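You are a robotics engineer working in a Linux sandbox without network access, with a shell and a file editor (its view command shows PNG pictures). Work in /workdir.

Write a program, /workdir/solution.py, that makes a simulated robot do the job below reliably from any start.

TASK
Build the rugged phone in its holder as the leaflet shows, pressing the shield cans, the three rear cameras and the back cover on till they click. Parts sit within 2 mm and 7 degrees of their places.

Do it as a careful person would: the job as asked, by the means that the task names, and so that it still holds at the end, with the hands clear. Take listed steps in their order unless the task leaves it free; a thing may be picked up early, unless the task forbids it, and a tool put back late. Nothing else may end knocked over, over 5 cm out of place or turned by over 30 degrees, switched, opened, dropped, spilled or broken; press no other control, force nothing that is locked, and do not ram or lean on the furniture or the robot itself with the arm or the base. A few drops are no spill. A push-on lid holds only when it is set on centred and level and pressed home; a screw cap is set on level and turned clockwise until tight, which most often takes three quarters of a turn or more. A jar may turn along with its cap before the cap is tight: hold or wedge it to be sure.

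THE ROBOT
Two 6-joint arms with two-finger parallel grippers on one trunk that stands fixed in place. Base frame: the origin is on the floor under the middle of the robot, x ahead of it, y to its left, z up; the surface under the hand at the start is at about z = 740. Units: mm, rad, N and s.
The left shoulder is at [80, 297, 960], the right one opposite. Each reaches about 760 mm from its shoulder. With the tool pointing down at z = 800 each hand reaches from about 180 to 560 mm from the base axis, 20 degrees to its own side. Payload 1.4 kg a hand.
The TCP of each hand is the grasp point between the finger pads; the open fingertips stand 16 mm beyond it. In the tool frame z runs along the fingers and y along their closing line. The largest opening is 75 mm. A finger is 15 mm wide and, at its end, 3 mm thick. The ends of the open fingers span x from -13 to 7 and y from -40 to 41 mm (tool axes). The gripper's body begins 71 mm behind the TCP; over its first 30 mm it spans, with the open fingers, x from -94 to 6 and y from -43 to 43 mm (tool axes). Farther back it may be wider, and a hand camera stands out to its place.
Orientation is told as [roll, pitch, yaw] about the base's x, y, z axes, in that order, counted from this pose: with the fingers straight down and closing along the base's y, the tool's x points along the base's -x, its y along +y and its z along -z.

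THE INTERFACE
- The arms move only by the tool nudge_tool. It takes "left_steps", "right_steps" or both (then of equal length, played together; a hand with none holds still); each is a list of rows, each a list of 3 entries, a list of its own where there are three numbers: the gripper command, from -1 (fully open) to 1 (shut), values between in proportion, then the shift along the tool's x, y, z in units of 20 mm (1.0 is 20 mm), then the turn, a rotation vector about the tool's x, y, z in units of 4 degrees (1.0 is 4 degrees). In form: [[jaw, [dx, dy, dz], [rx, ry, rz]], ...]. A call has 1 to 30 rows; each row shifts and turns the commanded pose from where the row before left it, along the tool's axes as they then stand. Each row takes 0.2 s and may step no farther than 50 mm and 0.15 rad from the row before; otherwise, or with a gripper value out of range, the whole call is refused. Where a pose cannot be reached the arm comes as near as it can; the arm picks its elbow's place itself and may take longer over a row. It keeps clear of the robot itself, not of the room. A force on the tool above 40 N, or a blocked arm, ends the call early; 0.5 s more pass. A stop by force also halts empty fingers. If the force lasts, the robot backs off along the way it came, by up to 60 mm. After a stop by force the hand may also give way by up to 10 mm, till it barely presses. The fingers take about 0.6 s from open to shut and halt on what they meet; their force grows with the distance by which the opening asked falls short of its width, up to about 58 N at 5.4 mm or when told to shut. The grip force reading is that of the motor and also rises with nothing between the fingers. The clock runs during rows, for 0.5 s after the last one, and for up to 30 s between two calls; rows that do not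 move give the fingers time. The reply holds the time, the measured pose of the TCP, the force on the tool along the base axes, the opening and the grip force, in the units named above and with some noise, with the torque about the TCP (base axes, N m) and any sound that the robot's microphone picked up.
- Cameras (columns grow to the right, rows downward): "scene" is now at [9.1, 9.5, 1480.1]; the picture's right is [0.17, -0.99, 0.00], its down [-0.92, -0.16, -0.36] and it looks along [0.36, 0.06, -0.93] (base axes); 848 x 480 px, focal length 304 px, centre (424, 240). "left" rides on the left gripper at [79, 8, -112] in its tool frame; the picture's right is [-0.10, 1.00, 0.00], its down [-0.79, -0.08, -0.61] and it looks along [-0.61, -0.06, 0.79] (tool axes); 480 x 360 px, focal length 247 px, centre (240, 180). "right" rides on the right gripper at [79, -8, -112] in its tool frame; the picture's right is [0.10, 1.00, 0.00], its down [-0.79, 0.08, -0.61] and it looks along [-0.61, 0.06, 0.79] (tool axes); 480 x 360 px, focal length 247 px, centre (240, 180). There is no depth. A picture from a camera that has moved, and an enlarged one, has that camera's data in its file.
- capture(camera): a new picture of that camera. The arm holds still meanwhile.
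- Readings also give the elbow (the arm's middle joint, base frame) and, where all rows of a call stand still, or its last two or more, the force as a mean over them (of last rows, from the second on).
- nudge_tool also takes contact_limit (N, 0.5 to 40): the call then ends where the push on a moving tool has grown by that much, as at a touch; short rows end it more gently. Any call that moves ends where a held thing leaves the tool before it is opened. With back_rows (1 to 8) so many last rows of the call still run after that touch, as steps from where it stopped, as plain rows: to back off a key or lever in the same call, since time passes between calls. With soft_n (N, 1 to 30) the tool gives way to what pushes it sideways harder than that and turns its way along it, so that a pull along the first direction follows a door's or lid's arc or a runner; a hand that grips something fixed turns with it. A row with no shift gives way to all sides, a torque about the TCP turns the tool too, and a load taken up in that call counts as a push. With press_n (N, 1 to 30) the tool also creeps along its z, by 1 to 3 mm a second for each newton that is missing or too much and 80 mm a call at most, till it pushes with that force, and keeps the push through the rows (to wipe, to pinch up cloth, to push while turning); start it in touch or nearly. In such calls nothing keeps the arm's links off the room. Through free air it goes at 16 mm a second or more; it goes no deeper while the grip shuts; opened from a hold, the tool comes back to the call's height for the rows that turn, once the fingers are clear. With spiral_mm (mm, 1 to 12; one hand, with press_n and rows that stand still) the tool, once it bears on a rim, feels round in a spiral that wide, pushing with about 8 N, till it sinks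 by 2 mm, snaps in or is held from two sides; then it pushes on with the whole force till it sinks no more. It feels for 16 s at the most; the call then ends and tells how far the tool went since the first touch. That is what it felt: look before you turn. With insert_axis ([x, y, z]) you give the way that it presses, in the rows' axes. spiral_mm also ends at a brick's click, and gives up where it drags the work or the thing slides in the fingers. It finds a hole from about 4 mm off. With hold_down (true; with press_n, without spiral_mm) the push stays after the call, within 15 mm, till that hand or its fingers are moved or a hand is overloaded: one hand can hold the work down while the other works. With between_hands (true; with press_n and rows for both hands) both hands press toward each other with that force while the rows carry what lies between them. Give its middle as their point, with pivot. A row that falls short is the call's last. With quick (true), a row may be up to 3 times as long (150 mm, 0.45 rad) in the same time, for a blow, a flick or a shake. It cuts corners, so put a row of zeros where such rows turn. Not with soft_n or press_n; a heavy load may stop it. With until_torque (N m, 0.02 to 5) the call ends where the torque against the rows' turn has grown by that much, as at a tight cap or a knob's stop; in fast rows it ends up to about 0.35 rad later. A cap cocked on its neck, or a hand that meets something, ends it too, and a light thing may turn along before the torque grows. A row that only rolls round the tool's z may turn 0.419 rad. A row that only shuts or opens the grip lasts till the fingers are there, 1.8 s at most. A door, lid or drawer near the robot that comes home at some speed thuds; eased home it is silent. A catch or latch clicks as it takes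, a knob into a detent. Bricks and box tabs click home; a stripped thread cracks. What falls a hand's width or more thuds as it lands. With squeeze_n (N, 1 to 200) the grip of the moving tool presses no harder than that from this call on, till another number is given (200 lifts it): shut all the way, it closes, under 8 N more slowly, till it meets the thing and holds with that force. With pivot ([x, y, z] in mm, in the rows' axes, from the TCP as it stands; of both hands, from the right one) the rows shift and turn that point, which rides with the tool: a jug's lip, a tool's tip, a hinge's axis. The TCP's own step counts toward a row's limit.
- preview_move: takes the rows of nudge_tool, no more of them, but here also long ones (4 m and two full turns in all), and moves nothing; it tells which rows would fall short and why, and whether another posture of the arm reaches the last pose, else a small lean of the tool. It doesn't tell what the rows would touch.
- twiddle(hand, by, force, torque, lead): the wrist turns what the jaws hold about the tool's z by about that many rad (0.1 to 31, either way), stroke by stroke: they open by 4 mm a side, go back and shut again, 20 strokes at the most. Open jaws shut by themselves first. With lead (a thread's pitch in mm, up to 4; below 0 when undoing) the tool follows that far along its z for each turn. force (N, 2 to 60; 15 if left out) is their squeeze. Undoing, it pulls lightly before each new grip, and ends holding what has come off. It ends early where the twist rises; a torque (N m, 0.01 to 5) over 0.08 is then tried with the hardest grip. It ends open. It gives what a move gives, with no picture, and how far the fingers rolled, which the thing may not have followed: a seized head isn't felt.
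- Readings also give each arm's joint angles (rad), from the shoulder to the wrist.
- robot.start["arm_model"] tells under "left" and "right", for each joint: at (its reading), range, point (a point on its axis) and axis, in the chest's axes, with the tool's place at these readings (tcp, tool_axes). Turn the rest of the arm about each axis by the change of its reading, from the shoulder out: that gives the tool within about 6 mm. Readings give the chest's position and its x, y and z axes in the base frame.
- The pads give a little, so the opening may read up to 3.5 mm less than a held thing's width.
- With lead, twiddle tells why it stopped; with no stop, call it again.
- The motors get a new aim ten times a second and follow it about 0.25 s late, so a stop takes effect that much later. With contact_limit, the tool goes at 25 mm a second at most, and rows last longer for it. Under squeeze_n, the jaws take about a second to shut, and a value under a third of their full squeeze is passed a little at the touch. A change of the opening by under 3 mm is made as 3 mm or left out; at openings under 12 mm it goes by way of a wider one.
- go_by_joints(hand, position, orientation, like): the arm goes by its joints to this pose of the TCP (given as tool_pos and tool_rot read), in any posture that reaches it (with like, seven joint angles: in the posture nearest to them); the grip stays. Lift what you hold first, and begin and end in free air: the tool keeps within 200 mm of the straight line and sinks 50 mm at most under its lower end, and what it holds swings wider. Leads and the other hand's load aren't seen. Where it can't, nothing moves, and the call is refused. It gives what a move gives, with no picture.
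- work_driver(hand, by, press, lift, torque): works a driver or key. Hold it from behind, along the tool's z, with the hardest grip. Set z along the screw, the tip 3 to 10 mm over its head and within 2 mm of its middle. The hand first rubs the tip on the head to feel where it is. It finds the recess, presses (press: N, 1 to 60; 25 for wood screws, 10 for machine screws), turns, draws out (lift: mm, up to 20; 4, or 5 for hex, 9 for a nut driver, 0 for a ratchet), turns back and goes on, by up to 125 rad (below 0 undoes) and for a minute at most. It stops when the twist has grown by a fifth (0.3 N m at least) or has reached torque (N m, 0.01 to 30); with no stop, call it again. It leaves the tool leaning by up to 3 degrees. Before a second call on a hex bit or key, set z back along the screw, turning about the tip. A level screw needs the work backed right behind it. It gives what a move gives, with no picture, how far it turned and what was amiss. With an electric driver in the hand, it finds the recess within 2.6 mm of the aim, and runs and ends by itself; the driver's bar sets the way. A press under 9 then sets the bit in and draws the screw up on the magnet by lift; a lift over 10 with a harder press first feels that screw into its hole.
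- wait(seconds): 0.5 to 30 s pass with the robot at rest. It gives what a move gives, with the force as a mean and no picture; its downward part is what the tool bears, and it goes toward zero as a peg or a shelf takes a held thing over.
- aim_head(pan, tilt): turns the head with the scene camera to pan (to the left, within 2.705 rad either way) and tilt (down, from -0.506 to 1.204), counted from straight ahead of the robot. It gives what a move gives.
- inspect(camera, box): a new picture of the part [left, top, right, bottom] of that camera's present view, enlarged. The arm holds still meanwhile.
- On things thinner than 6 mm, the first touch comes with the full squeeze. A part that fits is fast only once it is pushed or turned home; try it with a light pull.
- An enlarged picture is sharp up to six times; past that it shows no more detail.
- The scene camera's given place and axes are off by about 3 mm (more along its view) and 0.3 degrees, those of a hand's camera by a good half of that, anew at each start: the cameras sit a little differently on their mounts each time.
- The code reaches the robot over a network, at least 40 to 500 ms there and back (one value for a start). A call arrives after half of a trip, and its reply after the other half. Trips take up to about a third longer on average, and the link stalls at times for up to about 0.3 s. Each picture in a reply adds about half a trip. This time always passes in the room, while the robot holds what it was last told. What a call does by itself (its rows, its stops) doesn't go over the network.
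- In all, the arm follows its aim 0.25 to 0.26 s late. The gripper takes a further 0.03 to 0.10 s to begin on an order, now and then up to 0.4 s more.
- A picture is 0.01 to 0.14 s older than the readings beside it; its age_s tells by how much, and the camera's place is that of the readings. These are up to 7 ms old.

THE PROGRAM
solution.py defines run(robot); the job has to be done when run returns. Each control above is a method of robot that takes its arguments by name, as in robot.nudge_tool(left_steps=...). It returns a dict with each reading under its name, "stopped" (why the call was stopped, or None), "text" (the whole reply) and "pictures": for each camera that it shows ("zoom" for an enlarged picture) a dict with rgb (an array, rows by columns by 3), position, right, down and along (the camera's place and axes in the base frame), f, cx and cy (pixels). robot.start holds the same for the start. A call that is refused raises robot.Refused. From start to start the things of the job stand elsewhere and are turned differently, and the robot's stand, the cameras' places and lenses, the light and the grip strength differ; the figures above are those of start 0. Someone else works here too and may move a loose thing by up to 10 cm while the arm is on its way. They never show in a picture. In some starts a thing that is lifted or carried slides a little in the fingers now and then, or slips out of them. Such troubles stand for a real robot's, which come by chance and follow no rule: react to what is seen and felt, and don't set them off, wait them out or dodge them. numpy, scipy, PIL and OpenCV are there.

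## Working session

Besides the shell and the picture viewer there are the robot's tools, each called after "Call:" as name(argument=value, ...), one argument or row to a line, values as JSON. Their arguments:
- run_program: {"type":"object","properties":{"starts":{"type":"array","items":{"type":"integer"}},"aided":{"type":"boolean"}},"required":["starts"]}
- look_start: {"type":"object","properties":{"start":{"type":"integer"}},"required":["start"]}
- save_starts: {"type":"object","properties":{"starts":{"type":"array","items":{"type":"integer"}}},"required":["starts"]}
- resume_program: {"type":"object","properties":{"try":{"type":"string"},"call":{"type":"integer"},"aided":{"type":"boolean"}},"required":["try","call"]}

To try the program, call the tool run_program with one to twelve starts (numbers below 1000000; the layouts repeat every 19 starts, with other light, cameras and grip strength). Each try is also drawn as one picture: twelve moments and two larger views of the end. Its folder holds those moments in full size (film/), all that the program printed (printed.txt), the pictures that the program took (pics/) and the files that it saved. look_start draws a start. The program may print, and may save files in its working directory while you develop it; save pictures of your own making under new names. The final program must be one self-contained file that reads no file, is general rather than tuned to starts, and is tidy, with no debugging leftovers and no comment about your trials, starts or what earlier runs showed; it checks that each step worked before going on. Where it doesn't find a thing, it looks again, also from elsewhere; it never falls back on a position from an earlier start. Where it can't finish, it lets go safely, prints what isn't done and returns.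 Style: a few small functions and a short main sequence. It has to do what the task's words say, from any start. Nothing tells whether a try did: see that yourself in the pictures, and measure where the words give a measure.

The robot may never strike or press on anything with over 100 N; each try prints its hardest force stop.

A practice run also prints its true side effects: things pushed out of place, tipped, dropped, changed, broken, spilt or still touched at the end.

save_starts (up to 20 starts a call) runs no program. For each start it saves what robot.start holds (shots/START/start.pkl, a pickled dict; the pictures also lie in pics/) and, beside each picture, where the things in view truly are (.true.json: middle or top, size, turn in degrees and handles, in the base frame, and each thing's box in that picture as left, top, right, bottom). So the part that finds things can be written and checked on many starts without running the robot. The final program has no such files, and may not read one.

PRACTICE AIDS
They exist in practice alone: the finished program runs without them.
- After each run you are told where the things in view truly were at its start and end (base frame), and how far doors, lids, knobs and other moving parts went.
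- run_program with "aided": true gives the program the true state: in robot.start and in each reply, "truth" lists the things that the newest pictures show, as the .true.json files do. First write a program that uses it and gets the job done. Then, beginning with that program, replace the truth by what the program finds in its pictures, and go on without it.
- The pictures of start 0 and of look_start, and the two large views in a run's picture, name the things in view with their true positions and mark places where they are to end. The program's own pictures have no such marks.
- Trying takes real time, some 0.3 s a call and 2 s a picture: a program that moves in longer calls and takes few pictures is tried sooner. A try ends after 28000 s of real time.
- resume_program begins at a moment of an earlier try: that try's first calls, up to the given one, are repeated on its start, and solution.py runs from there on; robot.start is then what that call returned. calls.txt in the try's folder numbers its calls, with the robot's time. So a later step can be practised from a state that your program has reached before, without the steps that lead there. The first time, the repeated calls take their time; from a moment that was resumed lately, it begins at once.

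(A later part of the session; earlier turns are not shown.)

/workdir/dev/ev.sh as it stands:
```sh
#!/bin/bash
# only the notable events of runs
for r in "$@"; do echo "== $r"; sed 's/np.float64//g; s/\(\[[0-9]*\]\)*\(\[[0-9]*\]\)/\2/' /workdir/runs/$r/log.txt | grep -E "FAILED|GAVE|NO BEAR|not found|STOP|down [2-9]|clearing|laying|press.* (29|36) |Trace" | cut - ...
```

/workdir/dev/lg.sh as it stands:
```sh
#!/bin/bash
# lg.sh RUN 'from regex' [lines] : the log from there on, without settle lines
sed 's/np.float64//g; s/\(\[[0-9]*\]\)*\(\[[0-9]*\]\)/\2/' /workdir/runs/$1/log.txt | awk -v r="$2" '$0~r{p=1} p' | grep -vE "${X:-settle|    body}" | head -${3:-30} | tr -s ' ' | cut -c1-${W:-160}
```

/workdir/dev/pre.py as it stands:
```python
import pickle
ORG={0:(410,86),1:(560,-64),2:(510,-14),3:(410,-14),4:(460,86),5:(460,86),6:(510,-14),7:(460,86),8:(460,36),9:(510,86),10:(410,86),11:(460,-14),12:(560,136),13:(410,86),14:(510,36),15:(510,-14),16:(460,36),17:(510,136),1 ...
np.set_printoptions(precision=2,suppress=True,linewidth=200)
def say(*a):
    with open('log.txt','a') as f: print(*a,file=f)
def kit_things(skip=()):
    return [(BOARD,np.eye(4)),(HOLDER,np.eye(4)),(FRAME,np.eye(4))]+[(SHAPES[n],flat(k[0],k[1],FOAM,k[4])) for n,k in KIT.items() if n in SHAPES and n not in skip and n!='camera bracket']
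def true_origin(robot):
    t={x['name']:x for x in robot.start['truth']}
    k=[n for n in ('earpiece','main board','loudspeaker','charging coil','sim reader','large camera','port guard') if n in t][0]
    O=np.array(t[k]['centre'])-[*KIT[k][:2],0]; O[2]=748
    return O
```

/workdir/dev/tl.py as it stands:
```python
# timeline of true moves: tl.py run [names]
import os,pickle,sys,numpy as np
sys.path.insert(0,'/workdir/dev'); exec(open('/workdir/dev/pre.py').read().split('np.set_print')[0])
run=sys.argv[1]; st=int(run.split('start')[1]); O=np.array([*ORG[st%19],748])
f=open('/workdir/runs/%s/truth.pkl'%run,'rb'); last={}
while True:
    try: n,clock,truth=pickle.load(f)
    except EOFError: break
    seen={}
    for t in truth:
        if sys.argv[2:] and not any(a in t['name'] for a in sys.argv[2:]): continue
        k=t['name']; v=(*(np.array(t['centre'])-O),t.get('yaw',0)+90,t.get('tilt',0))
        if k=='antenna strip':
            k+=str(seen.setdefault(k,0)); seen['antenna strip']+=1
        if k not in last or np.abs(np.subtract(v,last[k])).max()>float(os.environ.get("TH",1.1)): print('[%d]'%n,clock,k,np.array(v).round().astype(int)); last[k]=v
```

Call:
run_program(
  starts=[112,113,114,115,116,117,118,119,120,121,122,123],
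  aided=true,
)

```text
start 112: the program ran to its end; ended at 1595 s after 913 calls; force stops 0; side effects: none; picture: runs/068_start112/film.png
truly, at the start (base frame, mm): earpiece middle [553.0, 361.0, 759.0], turned 0.0 degrees; selfie camera middle [553.0, 411.0, 759.0], turned -90.0 degrees; headphone socket middle [553.0, 458.0, 759.0], turned -90.0 degrees; loudspeaker middle [553.0, -119.0, 759.0], turned -90.0 degrees; vibration motor middle [553.0, -179.0, 759.0], turned -90.0 degrees; sim reader middle [488.0, -119.0, 759.0], turned 0.0 degrees; main board middle [513.0, 296.0, 758.0], turned -90.0 degrees; camera bracket middle [331.0, 339.0, 751.0], turned 135.0 degrees; charge port board middle [383.0, -119.0, 758.0], turned -90.0 degrees; port guard middle [383.0, -179.0, 759.0], turned -90.0 degrees; flat battery middle [523.0, -32.0, 760.0], turned -90.0 degrees; charging coil middle [388.0, -34.0, 758.0], turned -90.0 degrees; long shield can middle [483.0, 361.0, 758.0], turned -90.0 degrees; short shield can middle [483.0, 411.0, 758.0], turned 0.0 degrees; large camera middle [413.0, 361.0, 760.0], turned -90.0 degrees; medium camera middle [413.0, 411.0, 760.0], turned -90.0 degrees
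truly, at the end (base frame, mm): rugged back cover middle [511.0, 136.0, 775.0], turned -90.0 degrees; phone job board middle [448.0, 136.0, 752.0], turned -90.0 degrees; rugged phone frame middle [511.0, 136.0, 767.0], turned -90.0 degrees

start 113: the program ran to its end; ended at 1433 s after 785 calls; force stops 0; side effects: none; picture: runs/068_start113/film.png
truly, at the start (base frame, mm): earpiece middle [553.0, 311.0, 759.0], turned 0.0 degrees; selfie camera middle [553.0, 361.0, 759.0], turned -90.0 degrees; headphone socket middle [553.0, 408.0, 759.0], turned -90.0 degrees; loudspeaker middle [553.0, -169.0, 759.0], turned -90.0 degrees; vibration motor middle [553.0, -229.0, 759.0], turned -90.0 degrees; sim reader middle [488.0, -169.0, 759.0], turned 0.0 degrees; antenna strip middle [498.0, -229.0, 759.0], turned -90.0 degrees; antenna strip middle [453.0, -229.0, 759.0], turned -90.0 degrees; main board middle [513.0, 246.0, 758.0], turned -90.0 degrees; camera bracket middle [328.0, 305.0, 751.0], turned -129.0 degrees; charge port board middle [383.0, -169.0, 758.0], turned -90.0 degrees; port guard middle [383.0, -229.0, 759.0], turned -90.0 degrees; flat battery middle [523.0, -82.0, 760.0], turned -90.0 degrees; charging coil middle [388.0, -84.0, 758.0], turned -90.0 degrees; long shield can middle [483.0, 311.0, 758.0], turned -90.0 degrees; short shield can middle [483.0, 361.0, 758.0], turned 0.0 degrees
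truly, at the end (base frame, mm): rugged back cover middle [511.0, 86.0, 775.0], turned -90.0 degrees; phone job board middle [448.0, 86.0, 752.0], turned -90.0 degrees

start 114: the program ran to its end; ended at 2002 s after 1156 calls; force stops 0; side effects: none; picture: runs/068_start114/film.png
truly, at the start (base frame, mm): earpiece middle [453.0, 311.0, 759.0], turned 0.0 degrees; selfie camera middle [453.0, 361.0, 759.0], turned -90.0 degrees; headphone socket middle [453.0, 408.0, 759.0], turned -90.0 degrees; loudspeaker middle [453.0, -169.0, 759.0], turned -90.0 degrees; vibration motor middle [453.0, -229.0, 759.0], turned -90.0 degrees; sim reader middle [388.0, -169.0, 759.0], turned 0.0 degrees; antenna strip middle [398.0, -229.0, 759.0], turned -90.0 degrees; antenna strip middle [353.0, -229.0, 759.0], turned -90.0 degrees; main board middle [413.0, 246.0, 758.0], turned -90.0 degrees; camera bracket middle [216.0, 283.0, 751.0], turned -20.0 degrees; charge port board middle [283.0, -169.0, 758.0], turned -90.0 degrees; port guard middle [283.0, -229.0, 759.0], turned -90.0 degrees; flat battery middle [423.0, -82.0, 760.0], turned -90.0 degrees; charging coil middle [288.0, -84.0, 758.0], turned -90.0 degrees; long shield can middle [383.0, 311.0, 758.0], turned -90.0 degrees; short shield can middle [383.0, 361.0, 758.0], turned 0.0 degrees
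truly, at the end (base frame, mm): rugged back cover middle [410.0, 86.0, 775.0], turned -90.0 degrees; phone job board middle [348.0, 86.0, 752.0], turned -90.0 degrees; rugged phone frame middle [410.0, 86.0, 767.0], turned -90.0 degrees

start 115: the program ran to its end; ended at 2223 s after 1191 calls; force stops 0; side effects: none; picture: runs/068_start115/film.png
truly, at the start (base frame, mm): earpiece middle [603.0, 161.0, 759.0], turned 0.0 degrees; selfie camera middle [603.0, 211.0, 759.0], turned -90.0 degrees; headphone socket middle [603.0, 258.0, 759.0], turned -90.0 degrees; loudspeaker middle [603.0, -319.0, 759.0], turned -90.0 degrees; vibration motor middle [603.0, -379.0, 759.0], turned -90.0 degrees; sim reader middle [538.0, -319.0, 759.0], turned 0.0 degrees; antenna strip middle [548.0, -379.0, 759.0], turned -90.0 degrees; antenna strip middle [503.0, -379.0, 759.0], turned -90.0 degrees; main board middle [563.0, 96.0, 758.0], turned -90.0 degrees; camera bracket middle [406.0, 291.0, 749.0], turned 93.0 degrees; charge port board middle [433.0, -319.0, 758.0], turned -90.0 degrees; port guard middle [433.0, -379.0, 759.0], turned -90.0 degrees; flat battery middle [573.0, -232.0, 760.0], turned -90.0 degrees; charging coil middle [438.0, -234.0, 758.0], turned -90.0 degrees; long shield can middle [533.0, 161.0, 758.0], turned -90.0 degrees; short shield can middle [533.0, 211.0, 758.0], turned 0.0 degrees
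truly, at the end (base frame, mm): camera bracket middle [561.0, -16.0, 771.0], turned -90.0 degrees; rugged back cover middle [561.0, -64.0, 775.0], turned -90.0 degrees

start 116: the program ran to its end; ended at 2138 s after 989 calls; force stops 0; side effects: none; picture: runs/068_start116/film.png
truly, at the start (base frame, mm): earpiece middle [553.0, 211.0, 759.0], turned 0.0 degrees; selfie camera middle [553.0, 261.0, 759.0], turned -90.0 degrees; headphone socket middle [553.0, 308.0, 759.0], turned -90.0 degrees; loudspeaker middle [553.0, -269.0, 759.0], turned -90.0 degrees; vibration motor middle [553.0, -329.0, 759.0], turned -90.0 degrees; sim reader middle [488.0, -269.0, 759.0], turned 0.0 degrees; antenna strip middle [498.0, -329.0, 759.0], turned -90.0 degrees; antenna strip middle [453.0, -329.0, 759.0], turned -90.0 degrees; main board middle [513.0, 146.0, 758.0], turned -90.0 degrees; camera bracket middle [354.0, 327.0, 751.0], turned 157.0 degrees; charge port board middle [383.0, -269.0, 758.0], turned -90.0 degrees; port guard middle [383.0, -329.0, 759.0], turned -90.0 degrees; flat battery middle [523.0, -182.0, 760.0], turned -90.0 degrees; charging coil middle [388.0, -184.0, 758.0], turned -90.0 degrees; long shield can middle [483.0, 211.0, 758.0], turned -90.0 degrees; short shield can middle [483.0, 261.0, 758.0], turned 0.0 degrees
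truly, at the end (base frame, mm): rugged back cover middle [511.0, -14.0, 775.0], turned -90.0 degrees

start 117: the program ran to its end; ended at 1255 s after 752 calls; force stops 0; side effects: none; picture: runs/068_start117/film.png
truly, at the start (base frame, mm): earpiece middle [453.0, 211.0, 759.0], turned 0.0 degrees; selfie camera middle [453.0, 261.0, 759.0], turned -90.0 degrees; headphone socket middle [453.0, 308.0, 759.0], turned -90.0 degrees; loudspeaker middle [453.0, -269.0, 759.0], turned -90.0 degrees; vibration motor middle [453.0, -329.0, 759.0], turned -90.0 degrees; sim reader middle [388.0, -269.0, 759.0], turned 0.0 degrees; antenna strip middle [398.0, -329.0, 759.0], turned -90.0 degrees; antenna strip middle [353.0, -329.0, 759.0], turned -90.0 degrees; main board middle [413.0, 146.0, 758.0], turned -90.0 degrees; camera bracket middle [239.0, 233.0, 751.0], turned 78.0 degrees; charge port board middle [283.0, -269.0, 758.0], turned -90.0 degrees; port guard middle [283.0, -329.0, 759.0], turned -90.0 degrees; flat battery middle [423.0, -182.0, 760.0], turned -90.0 degrees; charging coil middle [288.0, -184.0, 758.0], turned -90.0 degrees; long shield can middle [383.0, 211.0, 758.0], turned -90.0 degrees; short shield can middle [383.0, 261.0, 758.0], turned 0.0 degrees
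truly, at the end (base frame, mm): earpiece middle [410.0, 60.0, 767.0], turned -91.0 degrees; selfie camera middle [436.0, 60.0, 767.0], turned -90.0 degrees; headphone socket middle [384.0, 60.0, 767.0], turned -90.0 degrees; main board middle [410.0, 33.0, 768.0], turned -89.0 degrees; camera bracket middle [410.0, 33.0, 771.0], turned -90.0 degrees; flat battery middle [410.0, -23.0, 767.0], turned -90.0 degrees; charging coil middle [411.0, -24.0, 773.0], turned -90.0 degrees; large camera middle [387.0, 40.0, 772.0], turned -90.0 degrees; medium camera middle [411.0, 40.0, 772.0], turned -90.0 degrees; small camera middle [432.0, 40.0, 772.0], turned -90.0 degrees; rugged back cover middle [410.0, -14.0, 775.0], turned -90.0 degrees

start 118: the program ran to its end; ended at 1327 s after 773 calls; force stops 0; side effects: none; picture: runs/068_start118/film.png
truly, at the start (base frame, mm): earpiece middle [503.0, 311.0, 759.0], turned 0.0 degrees; selfie camera middle [503.0, 361.0, 759.0], turned -90.0 degrees; headphone socket middle [503.0, 408.0, 759.0], turned -90.0 degrees; loudspeaker middle [503.0, -169.0, 759.0], turned -90.0 degrees; vibration motor middle [503.0, -229.0, 759.0], turned -90.0 degrees; sim reader middle [438.0, -169.0, 759.0], turned 0.0 degrees; antenna strip middle [448.0, -229.0, 759.0], turned -90.0 degrees; antenna strip middle [403.0, -229.0, 759.0], turned -90.0 degrees; main board middle [463.0, 246.0, 758.0], turned -90.0 degrees; camera bracket middle [379.0, 231.0, 753.0], turned 175.0 degrees; charge port board middle [333.0, -169.0, 758.0], turned -90.0 degrees; port guard middle [333.0, -229.0, 759.0], turned -90.0 degrees; flat battery middle [473.0, -82.0, 760.0], turned -90.0 degrees; charging coil middle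 [338.0, -84.0, 758.0], turned -90.0 degrees; long shield can middle [433.0, 311.0, 758.0], turned -90.0 degrees; short shield can middle [433.0, 361.0, 758.0], turned 0.0 degrees
truly, at the end (base frame, mm): port guard middle [461.0, -9.0, 766.0], turned -90.0 degrees; rugged back cover middle [460.0, 86.0, 775.0], turned -90.0 degrees; phone job board middle [398.0, 86.0, 752.0], turned -90.0 degrees; rugged phone frame middle [460.0, 86.0, 767.0], turned -90.0 degrees

start 119: the program ran to its end; ended at 1476 s after 1011 calls; force stops 0; side effects: none; picture: runs/068_start119/film.png
truly, at the start (base frame, mm): earpiece middle [503.0, 311.0, 759.0], turned 0.0 degrees; selfie camera middle [503.0, 361.0, 759.0], turned -90.0 degrees; headphone socket middle [503.0, 408.0, 759.0], turned -90.0 degrees; loudspeaker middle [503.0, -169.0, 759.0], turned -90.0 degrees; vibration motor middle [503.0, -229.0, 759.0], turned -90.0 degrees; sim reader middle [438.0, -169.0, 759.0], turned 0.0 degrees; antenna strip middle [448.0, -229.0, 759.0], turned -90.0 degrees; antenna strip middle [403.0, -229.0, 759.0], turned -90.0 degrees; main board middle [463.0, 246.0, 758.0], turned -90.0 degrees; camera bracket middle [438.0, 424.0, 751.0], turned -64.0 degrees; charge port board middle [333.0, -169.0, 758.0], turned -90.0 degrees; port guard middle [333.0, -229.0, 759.0], turned -90.0 degrees; flat battery middle [473.0, -82.0, 760.0], turned -90.0 degrees; charging coil middle [338.0, -84.0, 758.0], turned -90.0 degrees; long shield can middle [433.0, 311.0, 758.0], turned -90.0 degrees; short shield can middle [433.0, 361.0, 758.0], turned 0.0 degrees
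truly, at the end (base frame, mm): rugged back cover middle [460.0, 86.0, 775.0], turned -90.0 degrees; phone job board middle [398.0, 86.0, 752.0], turned -90.0 degrees; rugged phone frame middle [460.0, 86.0, 767.0], turned -90.0 degrees

start 120: the program ran to its end; ended at 1399 s after 776 calls; force stops 0; side effects: none; picture: runs/068_start120/film.png
truly, at the start (base frame, mm): earpiece middle [553.0, 211.0, 759.0], turned 0.0 degrees; selfie camera middle [553.0, 261.0, 759.0], turned -90.0 degrees; headphone socket middle [553.0, 308.0, 759.0], turned -90.0 degrees; loudspeaker middle [553.0, -269.0, 759.0], turned -90.0 degrees; vibration motor middle [553.0, -329.0, 759.0], turned -90.0 degrees; sim reader middle [488.0, -269.0, 759.0], turned 0.0 degrees; antenna strip middle [498.0, -329.0, 759.0], turned -90.0 degrees; antenna strip middle [453.0, -329.0, 759.0], turned -90.0 degrees; main board middle [513.0, 146.0, 758.0], turned -90.0 degrees; camera bracket middle [295.0, 186.0, 751.0], turned -35.0 degrees; charge port board middle [383.0, -269.0, 758.0], turned -90.0 degrees; port guard middle [383.0, -329.0, 759.0], turned -90.0 degrees; flat battery middle [523.0, -182.0, 760.0], turned -90.0 degrees; charging coil middle [388.0, -184.0, 758.0], turned -90.0 degrees; long shield can middle [483.0, 211.0, 758.0], turned -90.0 degrees; short shield can middle [483.0, 261.0, 758.0], turned 0.0 degrees
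truly, at the end (base frame, mm): earpiece middle [511.0, 59.0, 767.0], turned -90.0 degrees; selfie camera middle [537.0, 59.0, 767.0], turned -91.0 degrees; headphone socket middle [485.0, 59.0, 767.0], turned -90.0 degrees; main board middle [511.0, 33.0, 768.0], turned -90.0 degrees; camera bracket middle [511.0, 32.0, 771.0], turned -90.0 degrees; flat battery middle [510.0, -23.0, 767.0], turned -90.0 degrees; large camera middle [488.0, 39.0, 772.0], turned -90.0 degrees; medium camera middle [512.0, 39.0, 772.0], turned -90.0 degrees; small camera middle [533.0, 39.0, 772.0], turned -90.0 degrees; rugged back cover middle [510.0, -15.0, 775.0], turned -90.0 degrees

start 121: the program ran to its end; ended at 1516 s after 964 calls; force stops 0; side effects: none; picture: runs/068_start121/film.png
truly, at the start (base frame, mm): earpiece middle [503.0, 311.0, 759.0], turned 0.0 degrees; selfie camera middle [503.0, 361.0, 759.0], turned -90.0 degrees; headphone socket middle [503.0, 408.0, 759.0], turned -90.0 degrees; loudspeaker middle [503.0, -169.0, 759.0], turned -90.0 degrees; vibration motor middle [503.0, -229.0, 759.0], turned -90.0 degrees; sim reader middle [438.0, -169.0, 759.0], turned 0.0 degrees; antenna strip middle [448.0, -229.0, 759.0], turned -90.0 degrees; antenna strip middle [403.0, -229.0, 759.0], turned -90.0 degrees; main board middle [463.0, 246.0, 758.0], turned -90.0 degrees; camera bracket middle [282.0, 428.0, 751.0], turned 118.0 degrees; charge port board middle [333.0, -169.0, 758.0], turned -90.0 degrees; port guard middle [333.0, -229.0, 759.0], turned -90.0 degrees; flat battery middle [473.0, -82.0, 760.0], turned -90.0 degrees; charging coil middle [338.0, -84.0, 758.0], turned -90.0 degrees; long shield can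 middle [433.0, 311.0, 758.0], turned -90.0 degrees; short shield can middle [433.0, 361.0, 758.0], turned 0.0 degrees
truly, at the end (base frame, mm): rugged back cover middle [460.0, 86.0, 775.0], turned -90.0 degrees; phone job board middle [398.0, 86.0, 752.0], turned -90.0 degrees; rugged phone frame middle [460.0, 86.0, 767.0], turned -90.0 degrees

start 122: the program ran to its end; ended at 1325 s after 791 calls; force stops 0; side effects: none; picture: runs/068_start122/film.png
truly, at the start (base frame, mm): earpiece middle [503.0, 261.0, 759.0], turned 0.0 degrees; selfie camera middle [503.0, 311.0, 759.0], turned -90.0 degrees; headphone socket middle [503.0, 358.0, 759.0], turned -90.0 degrees; loudspeaker middle [503.0, -219.0, 759.0], turned -90.0 degrees; vibration motor middle [503.0, -279.0, 759.0], turned -90.0 degrees; sim reader middle [438.0, -219.0, 759.0], turned 0.0 degrees; antenna strip middle [448.0, -279.0, 759.0], turned -90.0 degrees; antenna strip middle [403.0, -279.0, 759.0], turned -90.0 degrees; main board middle [463.0, 196.0, 758.0], turned -90.0 degrees; camera bracket middle [299.0, 296.0, 751.0], turned -106.0 degrees; charge port board middle [333.0, -219.0, 758.0], turned -90.0 degrees; port guard middle [333.0, -279.0, 759.0], turned -90.0 degrees; flat battery middle [473.0, -132.0, 760.0], turned -90.0 degrees; charging coil middle [338.0, -134.0, 758.0], turned -90.0 degrees; long shield can middle [433.0, 261.0, 758.0], turned -90.0 degrees; short shield can middle [433.0, 311.0, 758.0], turned 0.0 degrees
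truly, at the end (base frame, mm): rugged back cover middle [460.0, 36.0, 775.0], turned -90.0 degrees; phone job board middle [398.0, 36.0, 752.0], turned -90.0 degrees

start 123: the program ran to its end; ended at 1784 s after 842 calls; force stops 0; side effects: none; picture: runs/068_start123/film.png
truly, at the start (base frame, mm): earpiece middle [553.0, 311.0, 759.0], turned 0.0 degrees; selfie camera middle [553.0, 361.0, 759.0], turned -90.0 degrees; headphone socket middle [553.0, 408.0, 759.0], turned -90.0 degrees; loudspeaker middle [553.0, -169.0, 759.0], turned -90.0 degrees; vibration motor middle [553.0, -229.0, 759.0], turned -90.0 degrees; sim reader middle [488.0, -169.0, 759.0], turned 0.0 degrees; antenna strip middle [498.0, -229.0, 759.0], turned -90.0 degrees; antenna strip middle [453.0, -229.0, 759.0], turned -90.0 degrees; main board middle [513.0, 246.0, 758.0], turned -90.0 degrees; camera bracket middle [338.0, 270.0, 753.0], turned 122.0 degrees; charge port board middle [383.0, -169.0, 758.0], turned -90.0 degrees; port guard middle [383.0, -229.0, 759.0], turned -90.0 degrees; flat battery middle [523.0, -82.0, 760.0], turned -90.0 degrees; charging coil middle [388.0, -84.0, 758.0], turned -90.0 degrees; long shield can middle [483.0, 311.0, 758.0], turned -90.0 degrees; short shield can middle [483.0, 361.0, 758.0], turned 0.0 degrees
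truly, at the end (base frame, mm): rugged back cover middle [510.0, 86.0, 775.0], turned -90.0 degrees; phone job board middle [448.0, 86.0, 752.0], turned -90.0 degrees; rugged phone frame middle [510.0, 86.0, 767.0], turned -90.0 degrees
```

```bash
cd /workdir; python3 dev/fin.py 068; N=14 dev/ev.sh $(cd runs; ls -d 068*); cat runs/068*/printed.txt
```

```text
068_start112 ['rugged back cover unseen']
068_start113 ['large camera unseen', 'medium camera unseen', 'small camera unseen', 'rugged back cover unseen']
068_start114 ['main board@138/138 [ 0.  -0.5 -1. ] yaw 0 tilt 4', 'camera bracket@138/138 [-1.   0.5 -1. ] yaw 0 tilt 4', 'long shield can@138/138 [ 0.  0. -2.] yaw 0 tilt 4', 'short shield can@120/138 [ 0.  0. -2.] yaw 1 tilt 4', 'large camera@138/138 [0. 0. 0.] yaw 0 tilt 4', 'medium camera unseen', 'small camera unseen', 'rugged back cover unseen']
068_start115 ['large camera unseen', 'medium camera unseen', 'small camera unseen', 'rugged back cover unseen']
068_start116 ['rugged back cover@171/171 [1. 0. 2.] yaw 0 tilt 0']
068_start117 ['large camera unseen', 'medium camera unseen', 'small camera unseen', 'rugged back cover unseen']
068_start118 ['port guard@99/99 [  1. -21.  -4.] yaw 0 tilt 32', 'medium camera unseen', 'small camera unseen', 'rugged back cover unseen']
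068_start119 ['large camera unseen', 'medium camera unseen', 'small camera unseen', 'rugged back cover unseen']
068_start120 ['large camera unseen', 'medium camera unseen', 'small camera unseen', 'rugged back cover unseen']
068_start121 ['medium camera unseen', 'small camera unseen', 'rugged back cover unseen']
068_start122 ['medium camera unseen', 'small camera unseen', 'rugged back cover@40/111 [-143.   17.  -15.] yaw -178 tilt 0']
068_start123 ['small camera unseen', 'rugged back cover unseen']
== 068_start112
  not found: this is not the camera bracket
  down 2 rim 1.5 2.0 [0.81 0.74] [ 0.28 -0.06 -0.04] [-0.2 -0.  -0. ] F [-1.4 -0.1  1. ]  width 10.8
== 068_start113
  down 2 rim 3.0 1.7 [0.79 0.68] [-0.25  0.27  3.75] [-0.3  0.2  0.1] F [-2.1  0.9  3.9]  width 40.3
FAILED charging coil the charging coil does not seat [('left', 40.3), ('right', 66.0)] True
  laying aside charging coil 8.37165025524935 [-160.  240.    0.]
== 068_start114
  down 2 rim 8.0 1.7 [0.74 0.5 ] [-0.69 -0.01  8.47] [ 0.2  0.1 -0.1] F [0.3 0.2 4.6]  width 45.2
  down 3 rim 8.0 1.7 [0.74 0.67] [0.4  0.76 8.38] [ 0.5 -0.2 -0.3] F [0.4 0.1 2.9]  width 45.4
FAILED charge port board the charge port board does not seat [('left', 40.0), ('right', 45.4)] True
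  laying aside charge port board 5.516697588126159 [-127.   -255.      7.85]
  down 2 rim 8.0 1.7 [0.77 0.68] [-0.08  0.76  0.88] [-0.4  0.1  0. ] F [-1.6  1.2  0.7]  width 45.4
STOP stopped in row 7 (right hand): the held thing left the tool; the commanded pose is now the measured one [ 1.1 -0.8 -0.8] 3.1 
FAILED battery stopped in row 7 (right hand): the held thing left the tool; the commanded pose is now the measured one [('left', 5
FAILED back cover the fingers do not get round the back cover [('left', 74.9), ('right', 74.9)] False
== 068_start115
      2   not found: nothing here looks like the camera bracket
  down 2 rim 1.5 1.7 [0.77 0.68] [-0.34 -0.66  0.95] [-0.8  0.1 -0.2] F [-4.3  0.6  0.6]  width 19.1
  down 2 rim 1.5 1.7 [0.78 0.66] [ 1.37  0.3  -0.57] [-0.3 -0.5 -0.1] F [-3.5  1.  -0.2]  width 11.0
  down 3 rim 1.5 1.7 [0.79 0.66] [ 1.92  0.15 -0.68] [-0.2 -0.4 -0.1] F [ 5.6 -3.6  2. ]  width 11.0
  down 4 rim 1.5 1.7 [0.8  0.67] [ 1.66 -0.11 -0.68] [-0.3 -0.1 -0.3] F [-1.4  0.7  0.3]  width 11.0
  down 5 rim 1.5 1.7 [0.78 0.67] [ 2.08  0.13 -0.78] [-0.2 -0.4 -0.1] F [-0.6  0.2  0.9]  width 11.0
  down 6 rim 1.5 1.7 [0.79 0.67] [ 1.56  0.4  -0.74] [-0.4 -0.2 -0.2] F [-1.5  0.4  0.2]  width 11.0
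FAILED large camera the large camera lies amiss [('left', 29.0), ('right', 0.0)] False
  down 2 rim 1.4 2.3 [0.76 0.69] [ 1.43 -2.19  2.33] [-0.4 -0.4 -0.5] F [-6.8  5.2  0.6]  width 10.8
  down 3 rim 1.4 2.3 [0.77 0.67] [ 1.72 -0.3   1.22] [ 0.  -0.5 -0.2] F [-1.9  1.4  2. ]  width 10.8
  down 4 rim 1.4 2.3 [0.76 0.67] [ 1.39 -0.05  1.42] [ 0.  -0.2 -0.1] F [ 0.5 -1.1 -0.3]  width 10.8
FAILED battery the battery lies amiss [('left', 46.9), ('right', 66.2)] False
  down 2 rim 3.0 1.7 [0.79 0.67] [1.83 0.5  3.59] [ 0.5 -0.6 -0.1] F [-2.5 -0.9  1.9]  width 40.2
  down 3 rim 3.0 1.7 [0.81 0.69] [1.34 1.06 3.6 ] [ 0.8 -0.1  0.1] F [2.1 1.3 1. ]  width 40.2
== 068_start116
      2   not found: nothing here looks like the camera bracket
  down 2 rim 7.9 1.7 [0.84 0.8 ] [ 0.79 -0.8   8.09] [-0.4 -0.  -0.1] F [-0.9  0.6  2.9]  width 34.0
  down 3 rim 7.9 1.7 [0.84 0.8 ] [ 2.21 -1.74  8.71] [-0.6 -0.4 -0. ] F [-5.4  3.   0.7]  width 34.0
  down 4 rim 7.9 1.7 [0.85 0.8 ] [ 1.03 -1.24  8.58] [-0.3 -0.3  0.1] F [ 0.7 -1.8  3.6]  width 34.0
  down 5 rim 7.9 1.7 [0.85 0.79] [ 0.99 -0.97  8.2 ] [-0.4 -0.2 -0.2] F [ 1.3 -1.4  3.9]  width 34.0
FAILED main board the main board does not seat [('left', 34.0), ('right', 75.0)] True
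  laying aside main board 6.977199107834407 [  3.   160.     7.85]
STOP stopped in row 11 (right hand): the held thing left the tool; the commanded pose is now the measured one [ 2.2 -0.1  0.3] 9.6
FAILED charge port board stopped in row 11 (right hand): the held thing left the tool; the commanded pose is now the measured one 
  not found: this is not the charge port board
      2   not found: nothing here looks like the charge port board
  down 2 rim 1.5 1.7 [0.82 0.77] [ 1.35 -0.67  1.99] [ 0.1 -0.2 -0. ] F [-2.7 -0.1  1.7]  width 3.9
  down 3 rim 1.5 1.7 [0.82 0.78] [-0.37 -0.68  1.68] [ 0.1  0.1 -0.1] F [2.  2.  2.8]  width 3.9
FAILED near antenna strip the near antenna strip lies amiss [('left', 40.0), ('right', 16.9)] False
== 068_start117
== 068_start118
  down 2 rim 12.1 2.3 [0.91 0.91] [ 2.02 -1.27  3.1 ] [-0.6 -0.2 -0. ] F [ 2.1 -1.4  2.6]  width 71.1
  down 3 rim 12.1 2.3 [0.89 0.88] [ 1.9  -2.25  3.02] [-0.7 -0.4  0. ] F [-0.3 -0.5  1.8]  width 71.1
  down 4 rim 12.1 2.3 [0.88 0.88] [ 1.94 -2.43  3.03] [-0.6 -0.4  0.1] F [-3.1  0.5  0.9]  width 71.1
  down 5 rim 12.1 2.3 [0.96 0.9 ] [0.66 0.28 0.62] [ 0.  -0.1  0.1] F [ 1.5 -0.3  1.3]  width 71.3
== 068_start119
  not found: this is not the camera bracket
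  not found: the robot's body is in the way
  down 2 rim 7.9 1.7 [0.89 0.82] [ 2.25 -0.94  8.71] [-0.6 -0.4  0.1] F [ 3.8 -0.6  3.5]  width 34.0
  down 3 rim 7.9 1.7 [0.88 0.8 ] [ 1.48 -2.23  8.6 ] [-1.  -0.2 -0.2] F [-2.7  1.4  3.9]  width 34.0
  down 4 rim 7.9 1.7 [0.88 0.8 ] [2.66 0.27 8.55] [-0.8 -0.4 -0. ] F [-0.5  0.5  4.7]  width 34.0
  down 5 rim 7.9 1.7 [0.89 0.81] [-0.57  0.39  0.54] [-0.3  0.3  0. ] F [-0.3  0.1  2.1]  width 34.0
== 068_start120
  down 2 rim 7.9 2.0 [0.78 0.75] [ 0.2  -0.1   1.07] [ 0.  -0.  -0.1] F [-2.7  1.8  1.3]  width 34.0
  down 2 rim 3.0 1.7 [0.71 0.6 ] [0.54 0.93 2.58] [0.7 0.1 0.3] F [-1.  -0.2  1. ]  width 40.1
  down 3 rim 3.0 1.7 [0.7  0.59] [-0.26  1.7   3.88] [-0.1 -0.2  0. ] F [-5.3 -3.4  0.8]  width 40.1
  down 4 rim 3.0 1.7 [0.71 0.58] [-0.25  0.86  3.88] [ 0. -0. -0.] F [5.  3.7 2.7]  width 40.1
FAILED charging coil the charging coil does not seat [('left', 43.0), ('right', 40.1)] True
  laying aside charging coil inf [-180.  220.    0.]
== 068_start121
  not found: this is not the camera bracket
  not found: nothing here looks like the camera bracket
== 068_start122
== 068_start123
FAILED selfie camera the selfie camera lies amiss [('left', 16.9), ('right', 75.0)] False
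STOP stopped in row 4 (left hand): the held thing left the tool; the commanded pose is now the measured one [ 1.7 -0.3 -0.7] 0.0 s
FAILED selfie camera stopped in row 4 (left hand): the held thing left the tool; the commanded pose is now the measured one [('lef
FAILED selfie camera the fingers missed the selfie camera [('left', 0.0), ('right', 75.0)] True
```

```bash
cd /workdir && python3 dev/tl.py 068_start118 guard cover port; dev/lg.sh 068_start118 '^port guard' 70
```

```text
[0] None charge port board [-127 -255   10    0    0]
[0] None port guard [-127 -315   11    0    0]
[65] None charge port board [  1 -73  39   0   0]
[65] None charge port board [  1 -74  20   0   0]
[74] None port guard [  5 -75  39   0   1]
[74] None port guard [  3 -74  26   0   0]
[74] None port guard [  1 -74  22   0   1]
[74] None port guard [  1 -88  19  -1  17]
[98] None port guard [  1 -91  18   0   4]
[98] None port guard [  1 -92  18   0   1]
[98] None port guard [  1 -95  18   0  32]
port guard right 0 20 cost 1.14 [22 12] clock 855.4
[68] see [0.91 0.91] 0.98 [-0.46 0.05 -0.01] [ 0. -0.2 -0.2]
[70] see [0.94 0.92] 0.98 [ 0.08 0.01 -0.01] [ 0. -0.1 0.1]
[72] see [0.93 0.92] 0.96 [ 0.46 -0.04 -0. ] [0.1 0. 0. ]
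[74] see [0.93 0.83] 0.95 [-1.26 -0.02 -0.01] [ 0. 0.2 -0.1]
 gripped 13.0 of 14 in hand [-2.25 -0.07 -0.39] [-0.03 0.34 0.04]
 down 0 rim 6.6 1.7 [0.84 0.8 ] [1.06 0.37 3.65] [ 0.2 -0.1 0. ] F [-2.8 -1.9 0.5] width 13.0
 down 1 rim 6.6 1.7 [0.85 0.79] [-1.07 0.34 -0.12] [ 0.1 0.2 -0.1] F [2.7 2.1 2.2] width 13.0
 released [0. 0. 0.] [-0.72 -0.3 -1.41] -0.1
[75] see [0.83 0.72] 0.47 [-0.23 -0.18 -0.02] [ 0.2 -1.3 -0.6]
 left [-1.3 0.15 -0.02] [ 0.2 -1.3 -0.6]
DONE port guard 907
far antenna strip right 0 5 cost 0.2 [22 12] ('via', array([ -60., -140., 0.]), (29.999999999999996)) clock 923.2
[76] see [0.99 0.93] 1.0 [-0.07 0.06 -0. ] [-0. -0.1 0.2]
[77] see [1. 0.92] 0.96 [-0.03 -0.03 -0. ] [-0. -0.1 0. ]
 crept [-0.53 0.55 1.2 ]
[78] see [0.99 0.92] 0.99 [ 0.16 0.46 -0. ] [-0. -0.1 -0. ]
[79] see [0.99 0.92] 0.99 [0.01 0.11 0. ] [ 0. -0.1 -0.1]
 gripped 19.1 of 20 in hand [-0.94 -0.62 -0.14] [-0.03 -0.26 -0.27]
 down 0 rim 0.0 1.7 [0.91 0.94] [-0.91 -0.01 -0.61] [0.4 0.1 0. ] F [-0.5 -0.6 1.6] width 19.1
 released [0. 0. 0.] [0.36 0.16 0. ] 0.0
[80] see [0.84 0.87] 0.97 [-0.09 0.07 0. ] [ 0.1 -1.9 -0.4]
 left [-0.99 0.06 0. ] [ 0.1 -1.9 -0.4]
AGAIN far antenna strip [ -93.49 -154.44 -15.4 ] [ 0.6 -1.8 29.6]
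far antenna strip left 270 15 cost 0.53 [22 12] clock 686.2
[81] see [0.8 0.78] 0.59 [ 0.13 0.17 -0. ] [0. 0. 0.1] | 0.69 [ 0.15 0.17 -0. ] [0. 0. 0.1]
[82] see [0.73 0.73] 0.71 [-0.22 0.17 -0. ] [0. 0. 0.8]
 gripped 4.0 of 5 in hand [-1.13 -1.93 -0.64] [-0.43 0.11 0.54]
 down 0 rim 1.5 1.7 [0.65 0.59] [-0.53 -0.27 -1.36] [-0.5 -0.1 -0.2] F [-1.2 -0.3 0.3] width 4.0
 released [0. 0. 0.] [ 1.11 0.79 -0.21] -0.1
[83] see [0.65 0.62] 0.22 [-0.32 -0.08 0. ] [ 0.2 -0.1 0.1] | 0.71 [ 0.62 1.49 -0.06] [0.8 1.6 0.5]
 left [ 0.1 1.22 -0.06] [0.8 1.6 0.4]
DONE far antenna strip 993
near antenna strip right 90 20 cost 1.33 [22 12] clock 987.8
[84] see [0.87 0.84] 0.81 [-0.15 0.89 -0. ] [-0.1 -0. -0.1]
[85] see [0.87 0.84] 0.79 [ 0.07 0.08 -0. ] [-0. 0. 0.]
 gripped 4.0 of 5 in hand [ 0.31 0.56 -0.27] [0.01 0.09 0.06]
 down 0 rim 1.5 1.7 [0.75 0.72] [-0.22 0.18 0.01] [0.4 0.3 0.2] F [-0.4 -0.9 0. ] width 4.0
 released [0. 0. 0.] [ 0.05 0.04 -0. ] -0.1
[86] see [0.77 0.72] 0.62 [-0.31 -0.25 -0.02] [-0.2 -0.4 -1. ]
 left [-0.52 -0.07 -0.02] [-0.2 -0.4 -0.8]
DONE near antenna strip 1027
battery right 90 25 cost 3.61 [21 12] clock 1074.7
[88] see [0.75 0.74] 0.82 [-0.03 0.57 0.03] [0.1 0. 0. ]
[90] see [0.7 0.63] 0.89 [-0.01 -0.14 -0.02] [ 0. -0. -0.]
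 gripped 52.9 of 54 in hand [ 1.26 -0.07 -0.31] [-0.17 -0.18 0.24]
 down 0 rim 9.2 1.7 [0.73 0.68] [-0.06 0.07 0.64] [0.3 0.4 0.1] F [-4. -2.6 -0.9] width 52.9
 released [0. 0. 0.] [1.48 0.87 0.73] 0.1
[91] see [0.77 0.66] 0.88 [-0.06 -0.34 0.15] [ 0.6 0. -0.1]
 left [-0.12 -0.28 0.15] [ 0.6 0. -0. ]
DONE battery 1071
charging coil left 30 5 cost 2.39 [8 8] clock 1041.6
[93] see [0.96 0.96] 0.83 [0.01 0.45 0.03] [ 0.3 0.1 -0.1]
[95] see [0.98 0.97] 0.84 [-0.09 -0.07 -0. ] [-0.2 0.1 -0.1]
 gripped 40.3 of 41.6 in hand [-0.76 0.63 -0.63] [ 0.06 0.34 -0.01]
 down 0 rim 3.0 1.7 [0.78 0.7 ] [-0.25 -0.03 0.53] [-0.2 0.1 0.2] F [-2.4 0.4 1.4] width 40.3
 released [0. 0. 0.] [ 0.5 -0.34 0. ] -0.3
[96] see [0.79 0.71] 0.77 [-0.15 0.47 0.29] [ 0.5 -0.1 -0.3]
 left [-0.4 0.44 0.29] [ 0.5 -0.1 -0. ]
DONE charging coil 1122
back cover left 0 10 cost 4.3 [4. 4.] clock 1174.5
[97] see [0.75 0.79] 1.0 [-0.54 0.78 -0.04] [-0.2 -0.1 -0.2]
[98] see [0.94 0.92] 1.0 [ 0.14 0.32 -0.03] [-0.1 -0. 0. ]
 gripped 68.0 of 71.0 in hand [ 0.4 -0.02 0.26] [-0.05 -0.22 0.04]
 down 0 rim 12.1 2.3 [0.93 0.94] [ 2.62 -1.96 3.37] [-0.8 -0.3 -0.1] F [-0.3 0. 1.4] width 71.1
 down 1 rim 12.1 2.3 [0.92 0.89] [ 1.35 -1.84 3.34] [-0.9 0.2 0.1] F [-4. 2.3 0.9] width 71.1
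 down 2 rim 12.1 2.3 [0.91 0.91] [ 2.02 -1.27 3.1 ] [-0.6 -0.2 -0. ] F [ 2.1 -1.4 2.6] width 71.1
 down 3 rim 12.1 2.3 [0.89 0.88] [ 1.9 -2.25 3.02] [-0.7 -0.4 0. ] F [-0.3 -0.5 1.8] width 71.1
 down 4 rim 12.1 2.3 [0.88 0.88] [ 1.94 -2.43 3.03] [-0.6 -0.4 0.1] F [-3.1 0.5 0.9] width 71.1
 down 5 rim 12.1 2.3 [0.96 0.9 ] [0.66 0.28 0.62] [ 0. -0.1 0.1] F [ 1.5 -0.3 1.3] width 71.3
```

```bash
cd /workdir && python3 dev/tl.py 068_start114 'main' can bracket battery cover; dev/lg.sh 068_start114 '^main board' 50
```

```text
[0] None main board [  3 160  10   0   0]
[0] None camera bracket [-194  197    3   70    0]
[0] None flat battery [  13 -168   12    0    0]
[0] None long shield can [-27 225  10   0   0]
[0] None short shield can [-27 275  10  90   0]
[19] None main board [ 0 49 36  0  0]
[19] None main board [ 0 48 20  0  0]
[32] None long shield can [-15  39  33   0   0]
[32] None long shield can [-16  36  23   0   0]
[35] None short shield can [12 37 30  0  2]
[35] None short shield can [14 37 23  0  3]
[35] None short shield can [14 37 23  0  0]
[38] None main board [ 0 48 19  0  3]
[38] None long shield can [-16  37  20   0   3]
[38] None short shield can [14 37 20  1  3]
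[51] None camera bracket [ 1 46 37  0  1]
[51] None camera bracket [ 1 47 23  0  0]
[51] None camera bracket [ 1 47 22  0  4]
[104] None flat battery [  12 -172   12    0    0]
[114] None flat battery [ 0 -6 35  0  1]
[114] None flat battery [-1 -9 21  0  1]
[114] None flat battery [ 0 -9 19  0  0]
[137] None camera bracket [-1 48 22  0  4]
main board left 0 5 cost 0.2 [22 12] clock 191.9
[17] see [0.91 0.92] 0.87 [-0.06 0.07 -0.02] [-0.1 0. -0. ]
[19] see [0.91 0.92] 0.86 [-0.09 -0.01 -0.03] [ 0.1 -0. 0.1]
 gripped 34.0 of 35 in hand [ 0.66 -0.68 -0.43] [-0.11 0.03 0.08]
 down 0 rim 7.9 1.7 [0.9 0.82] [0.14 0.27 0.49] [-0.1 0. -0.2] F [ 1.1 -0.3 -0.2] width 34.0
 released [0. 0. 0.] [-0.03 0.4 -0.2 ] 0.0
[20] see [0.91 0.82] 0.86 [0.08 0. 0.09] [-0.1 -0. 0.1]
 left [0.22 0.27 0.09] [-0.1 -0. -0.1]
DONE main board 232
headphone socket left 270 5 cost 0.75 [22 12] clock 238.1
[21] see [0.85 0.82] 0.94 [ 0.09 -0.31 0. ] [-0.1 -0. -0.2]
[22] see [0.87 0.83] 0.89 [ 0.11 -0.08 -0. ] [-0. 0. 0.]
 gripped 13.9 of 15 in hand [ 0.24 -0.22 0.09] [-0.04 -0.09 -0.08]
 down 0 rim 1.5 1.7 [0.87 0.82] [0.37 0.3 0.48] [-0.1 0.1 0.1] F [-0.8 0.1 0.6] width 13.9
 released [0. 0. 0.] [ 0.1 -0. -0. ] -0.2
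[23] see [0.86 0.79] 0.92 [-0.11 -0.37 0.08] [-1.2 0.4 0.2]
 left [ 0.26 -0.07 0.08] [-1.2 0.4 0.3]
DONE headphone socket 277
earpiece left 270 5 cost 0.9 [22 5] clock 290.6
[24] see [0.94 0.96] 0.94 [-0.17 -0.06 -0. ] [-0. 0. -0.]
[25] see [0.95 0.97] 0.93 [-0.04 -0.02 -0. ] [-0. 0. 0.2]
[26] see [0.96 0.97] 0.94 [ 0.37 0.01 -0. ] [-0. 0. 0.]
 gripped 19.1 of 20 in hand [-0.51 -0.02 -0.25] [-0.12 0.19 -0.23]
 down 0 rim 1.5 1.7 [0.85 0.79] [-0.31 -0.19 1.13] [-0.1 -0.1 -0.2] F [ 1.8 -0.3 0.6] width 19.1
 released [0. 0. 0.] [-0.24 0.05 -0.7 ] 0.0
[27] see [0.87 0.8 ] 0.69 [ 0.55 0.5 -0.02] [-0.2 0.1 0.1]
 left [ 0.24 0.3 -0.02] [-0.2 0.1 -0.1]
DONE earpiece 319
selfie camera left 0 5 cost 0.2 [22 12] clock 346.1
[28] see [0.99 0.99] 0.88 [ 0.16 -0.04 -0. ] [0. 0. 0.3]
[29] see [0.99 0.99] 0.82 [ 0.03 0.25 -0. ] [0. 0. 0.2]
 gripped 11.0 of 12 in hand [-0.93 1.63 -0.07] [0.02 0.33 0.11]
 down 0 rim 1.5 1.7 [0.79 0.78] [-0.44 -0.52 1.04] [-0.5 0.1 0.1] F [-3. 0.4 1. ] width 11.0
 released [0. 0. 0.] [0.4 2.13 0.29] -0.1
[30] see [0.75 0.75] 0.45 [0.28 0.19 0.01] [ 0.4 -0.1 -0.3] ev 0.75
 left [-0.16 -0.33 0.01] [ 0.4 -0.1 -0.2]
DONE selfie camera 361
long shield can left 0 0 cost 0.43 [22 12] clock 395.3
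[31] see [0.86 0.86] 0.74 [-0.02 -0.01 0. ] [ 0.1 -0.1 0.1]
[32] see [0.87 0.9 ] 0.74 [-0.05 -0.06 0. ] [-0. -0.1 0.3]
 gripped 8.8 of 10 in hand [-1.22 -0.26 -0.04] [ 0.08 -0.09 0.16]
 down 0 rim 2.5 2.3 [0.83 0.75] [-0.48 -0.11 1.36] [-0.3 -0.1 -0.1] F [-1.4 0.4 2.6] width 8.8
 released [0. 0. 0.] [ 0.49 0.21 -0.1 ] 0.0
[33] see [0.85 0.8 ] 0.91 [0.73 0.11 0.04] [-0.5 -1. 0. ]
 left [0.25 0.01 1.24] [-0.4 -0.9 -0.1]
 on [-0.45 -0.77 1.6 ] 
 press left 15 True [ 1.8 -0.5 -0.3]
DONE long shield can 439
short shield can left 0 5 cost 0.2 [22 12] clock 467.7
[34] see [0.92 0.92] 0.94 [-0.02 -0.1 0. ] [ 0.1 -0.1 0.1]
```

```bash
cd /workdir && dev/lg.sh 068_start114 '^short shield' 42; cat dev/pic.py | head -30; cat dev/show.py | head -40
```

```text
short shield can left 0 5 cost 0.2 [22 12] clock 467.7
[34] see [0.92 0.92] 0.94 [-0.02 -0.1 0. ] [ 0.1 -0.1 0.1]
[35] see [0.92 0.92] 0.88 [-0.09 0.07 0. ] [ 0.1 -0.1 0.2]
 gripped 8.8 of 10 in hand [-0.86 1.79 -0.94] [ 0.41 -0.12 0.17]
 down 0 rim 1.4 2.3 [0.84 0.79] [-0.16 0.09 1.1 ] [-0.4 0.4 0. ] F [0.2 0.1 1.9] width 8.8
 released [0. 0. 0.] [ 0.18 0.28 -0. ] 0.0
[36] see [0.84 0.8 ] 0.76 [0.3 0.01 0.02] [ 1.4 -1. 0.4]
 left [0.14 0.1 1.22] [ 1.5 -1. 0.4]
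 on [0.63 0.29 1.54] 
 press left 15 True [-1.5 0.9 -1. ]
DONE short shield can 516
large camera left 270 5 cost 0.2 [22 12] clock 541.0
[37] see [0.92 0.93] 0.87 [0.2 0.03 0. ] [-0. 0. -0.]
[38] see [0.92 0.92] 0.82 [-0.01 0.05 0. ] [-0. 0. -0.]
 gripped 16.0 of 17 in hand [-1.17 -0. -0.08] [-0.03 -0.05 -0.03]
 down 0 rim 2.5 2.3 [0.88 0.76] [-0.26 -2.52 2.2 ] [-0.2 -0.1 0.1] F [-1.3 -0.2 2.6] width 16.0
 down 1 rim 2.5 2.3 [0.84 0.61] [ 0.34 -0.05 1.36] [-0.4 0. -0.2] F [ 0.5 -1. 3. ] width 16.0
 released [0. 0. 0.] [ 0.1 -0. -0.2] 0.0
[39] see [0.87 0.72] 0.78 [-0.31 -0.52 0.03] [ 1.5 -0.7 0.5]
 left [ 0.03 -0.57 1.23] [ 1.6 -0.7 0.3]
 on [-0.1 -0.17 1.34] 
 press left 15 True [-1. 0.6 0.6]
DONE large camera 591
medium camera left 0 5 cost 0.9 [22 5] clock 626.2
[40] see [0.91 0.91] 0.9 [ 0.07 -0.07 0. ] [ 0. -0.1 -0.1]
[41] see [0.94 0.93] 0.87 [-0.03 0.06 0. ] [ 0. -0. 0.1]
[42] see [0.91 0.92] 0.87 [-0.05 0.01 0. ] [ 0. -0.1 -0.1]
 gripped 13.0 of 14 in hand [-0.68 0.69 -0.42] [0.05 0.05 0. ]
 down 0 rim 1.4 2.3 [0.83 0.61] [-0. -0.81 0.9 ] [-0.5 0.1 0.1] F [-1.5 0.8 1.7] width 13.0
 released [0. 0. 0.] [ 0.3 0.1 -0.1] -0.1
[43] see [0.85 0.65] 0.86 [0.1 0.46 0. ] [ 2.5 -0. -0.6]
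 left [ 0.09 -0.35 1.2 ] [ 2.6 -0. -0.4]
 on [0.37 0.26 1.51] 
 press left 15 True [-0.7 0.4 1.2]
DONE medium camera 658
small camera left 0 5 cost 0.9 [22 5] clock 707.7
[44] see [0.91 0.93] 0.89 [ 0.16 -0.32 0. ] [-0. -0.1 -0.1]
[45] see [0.89 0.92] 0.85 [-0.09 0.18 0. ] [ 0. -0.1 0.1]
[46] see [0.88 0.91] 0.86 [0.1 0.02 0. ] [ 0. -0.1 -0. ]
 gripped 11.0 of 12 in hand [-0.03 -0.2 -0.3 ] [ 0.18 0.05 -0.1 ]
 down 0 rim 1.4 2.3 [0.81 0.63] [ 0.3 -0.51 0.17] [-0.5 0.1 -0. ] F [-2.7 1.1 1. ] width 11.0
 released [0. 0. 0.] [ 1.12 -0.24 -0.11] -0.1
# pic.py RUN call... : the pictures that the given calls took
import sys,glob,cv2,numpy as np,os
run='/workdir/runs/'+sys.argv[1]
calls=[l.split() for l in open(run+'/calls.txt')]
shots=[int(c[0]) for c in calls if c[-1] in('capture','inspect')]
fs=[f for f in sorted(glob.glob(run+'/pics/*.png'),key=lambda f:int(os.path.basename(f).split('_')[0])) if not os.path.basename(f).startswith('000')]
fs=fs[-len(shots):]
ims=[]
for n in sys.argv[2:]:
    im=cv2.resize(cv2.imread(fs[shots.index(int(n))]),(640,480),interpolation=cv2.INTER_CUBIC); cv2.putText(im,n,(5,18),0,.6,(0,255,255),2); ims.append(im)
ims+=[0*ims[0]]*(len(ims)%2)
cv2.imwrite('/workdir/v/a.png',np.vstack([np.hstack(ims[k:k+2]) for k in range(0,len(ims),2)]))
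# usage: show.py run n1 n2 ... : draws the located part in the saved views
import os
exec(open('/workdir/dev/lib.py').read())
def loadloc(run,n):
    d=pickle.load(open(glob.glob('/workdir/runs/%s/loc%03d.pkl'%(run if '_' in run else run+'*',int(n)))[0],'rb')); vs=[]
    for v in d['views']:
        w=View(dict(rgb=cv2.imdecode(v['jpg'],1),f=v['f'],cx=v['centre'][0]+.5,cy=v['centre'][1]+.5),v['T'],v.get('enlarged',v['f']>300)); w.free=cv2.imdecode(v['free'],0); vs.append(w)
    d['views']=vs; return d
if __name__=='__main__':
    ims=[]; a=sys.argv[2:]; wide='-w' in a; plain='-p' in a; env='-e' in a
    for n in [x for x in a if x[0]!='-']:
        d=loadloc(sys.argv[1],n)
        for v in d['views'] if wide else d['views'][-1:]:
            es=[] if plain else [Edges(v,[(SHAPES[d['name'][0]],d['T'])],d['others'])]+([Edges(v,d['others'],[(SHAPES[d['name'][0]],d['T'])])] if env else [])
            im=draw(v,es,s=float(os.environ.get('S',560))/v.rgb.shape[1]); cv2.putText(im,'%s %s %.2f'%(n,d['name'][0],d.get('share',0)),(5,18),0,.6,(0,255,255),2); ims.append(im)
    sheet(ims,min(len(ims),2 if len(ims)<5 else 3),'/workdir/v/a.png')
```

```bash
cd /workdir && python3 dev/show.py 068_start118 74 75 -e && ls v
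```

```text
a.png
b.png
l0.png
l1.png
l10.png
l2.png
l3.png
m0.png
m1.png
o1.txt
o2.txt
```

```bash
cd /workdir && S=640 python3 dev/show.py 068_start118 74 75 -w -p && ls -la v/a.png
```

```text
-rw-r--r-- 1 agent agent 1785685 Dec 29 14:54 v/a.png
```

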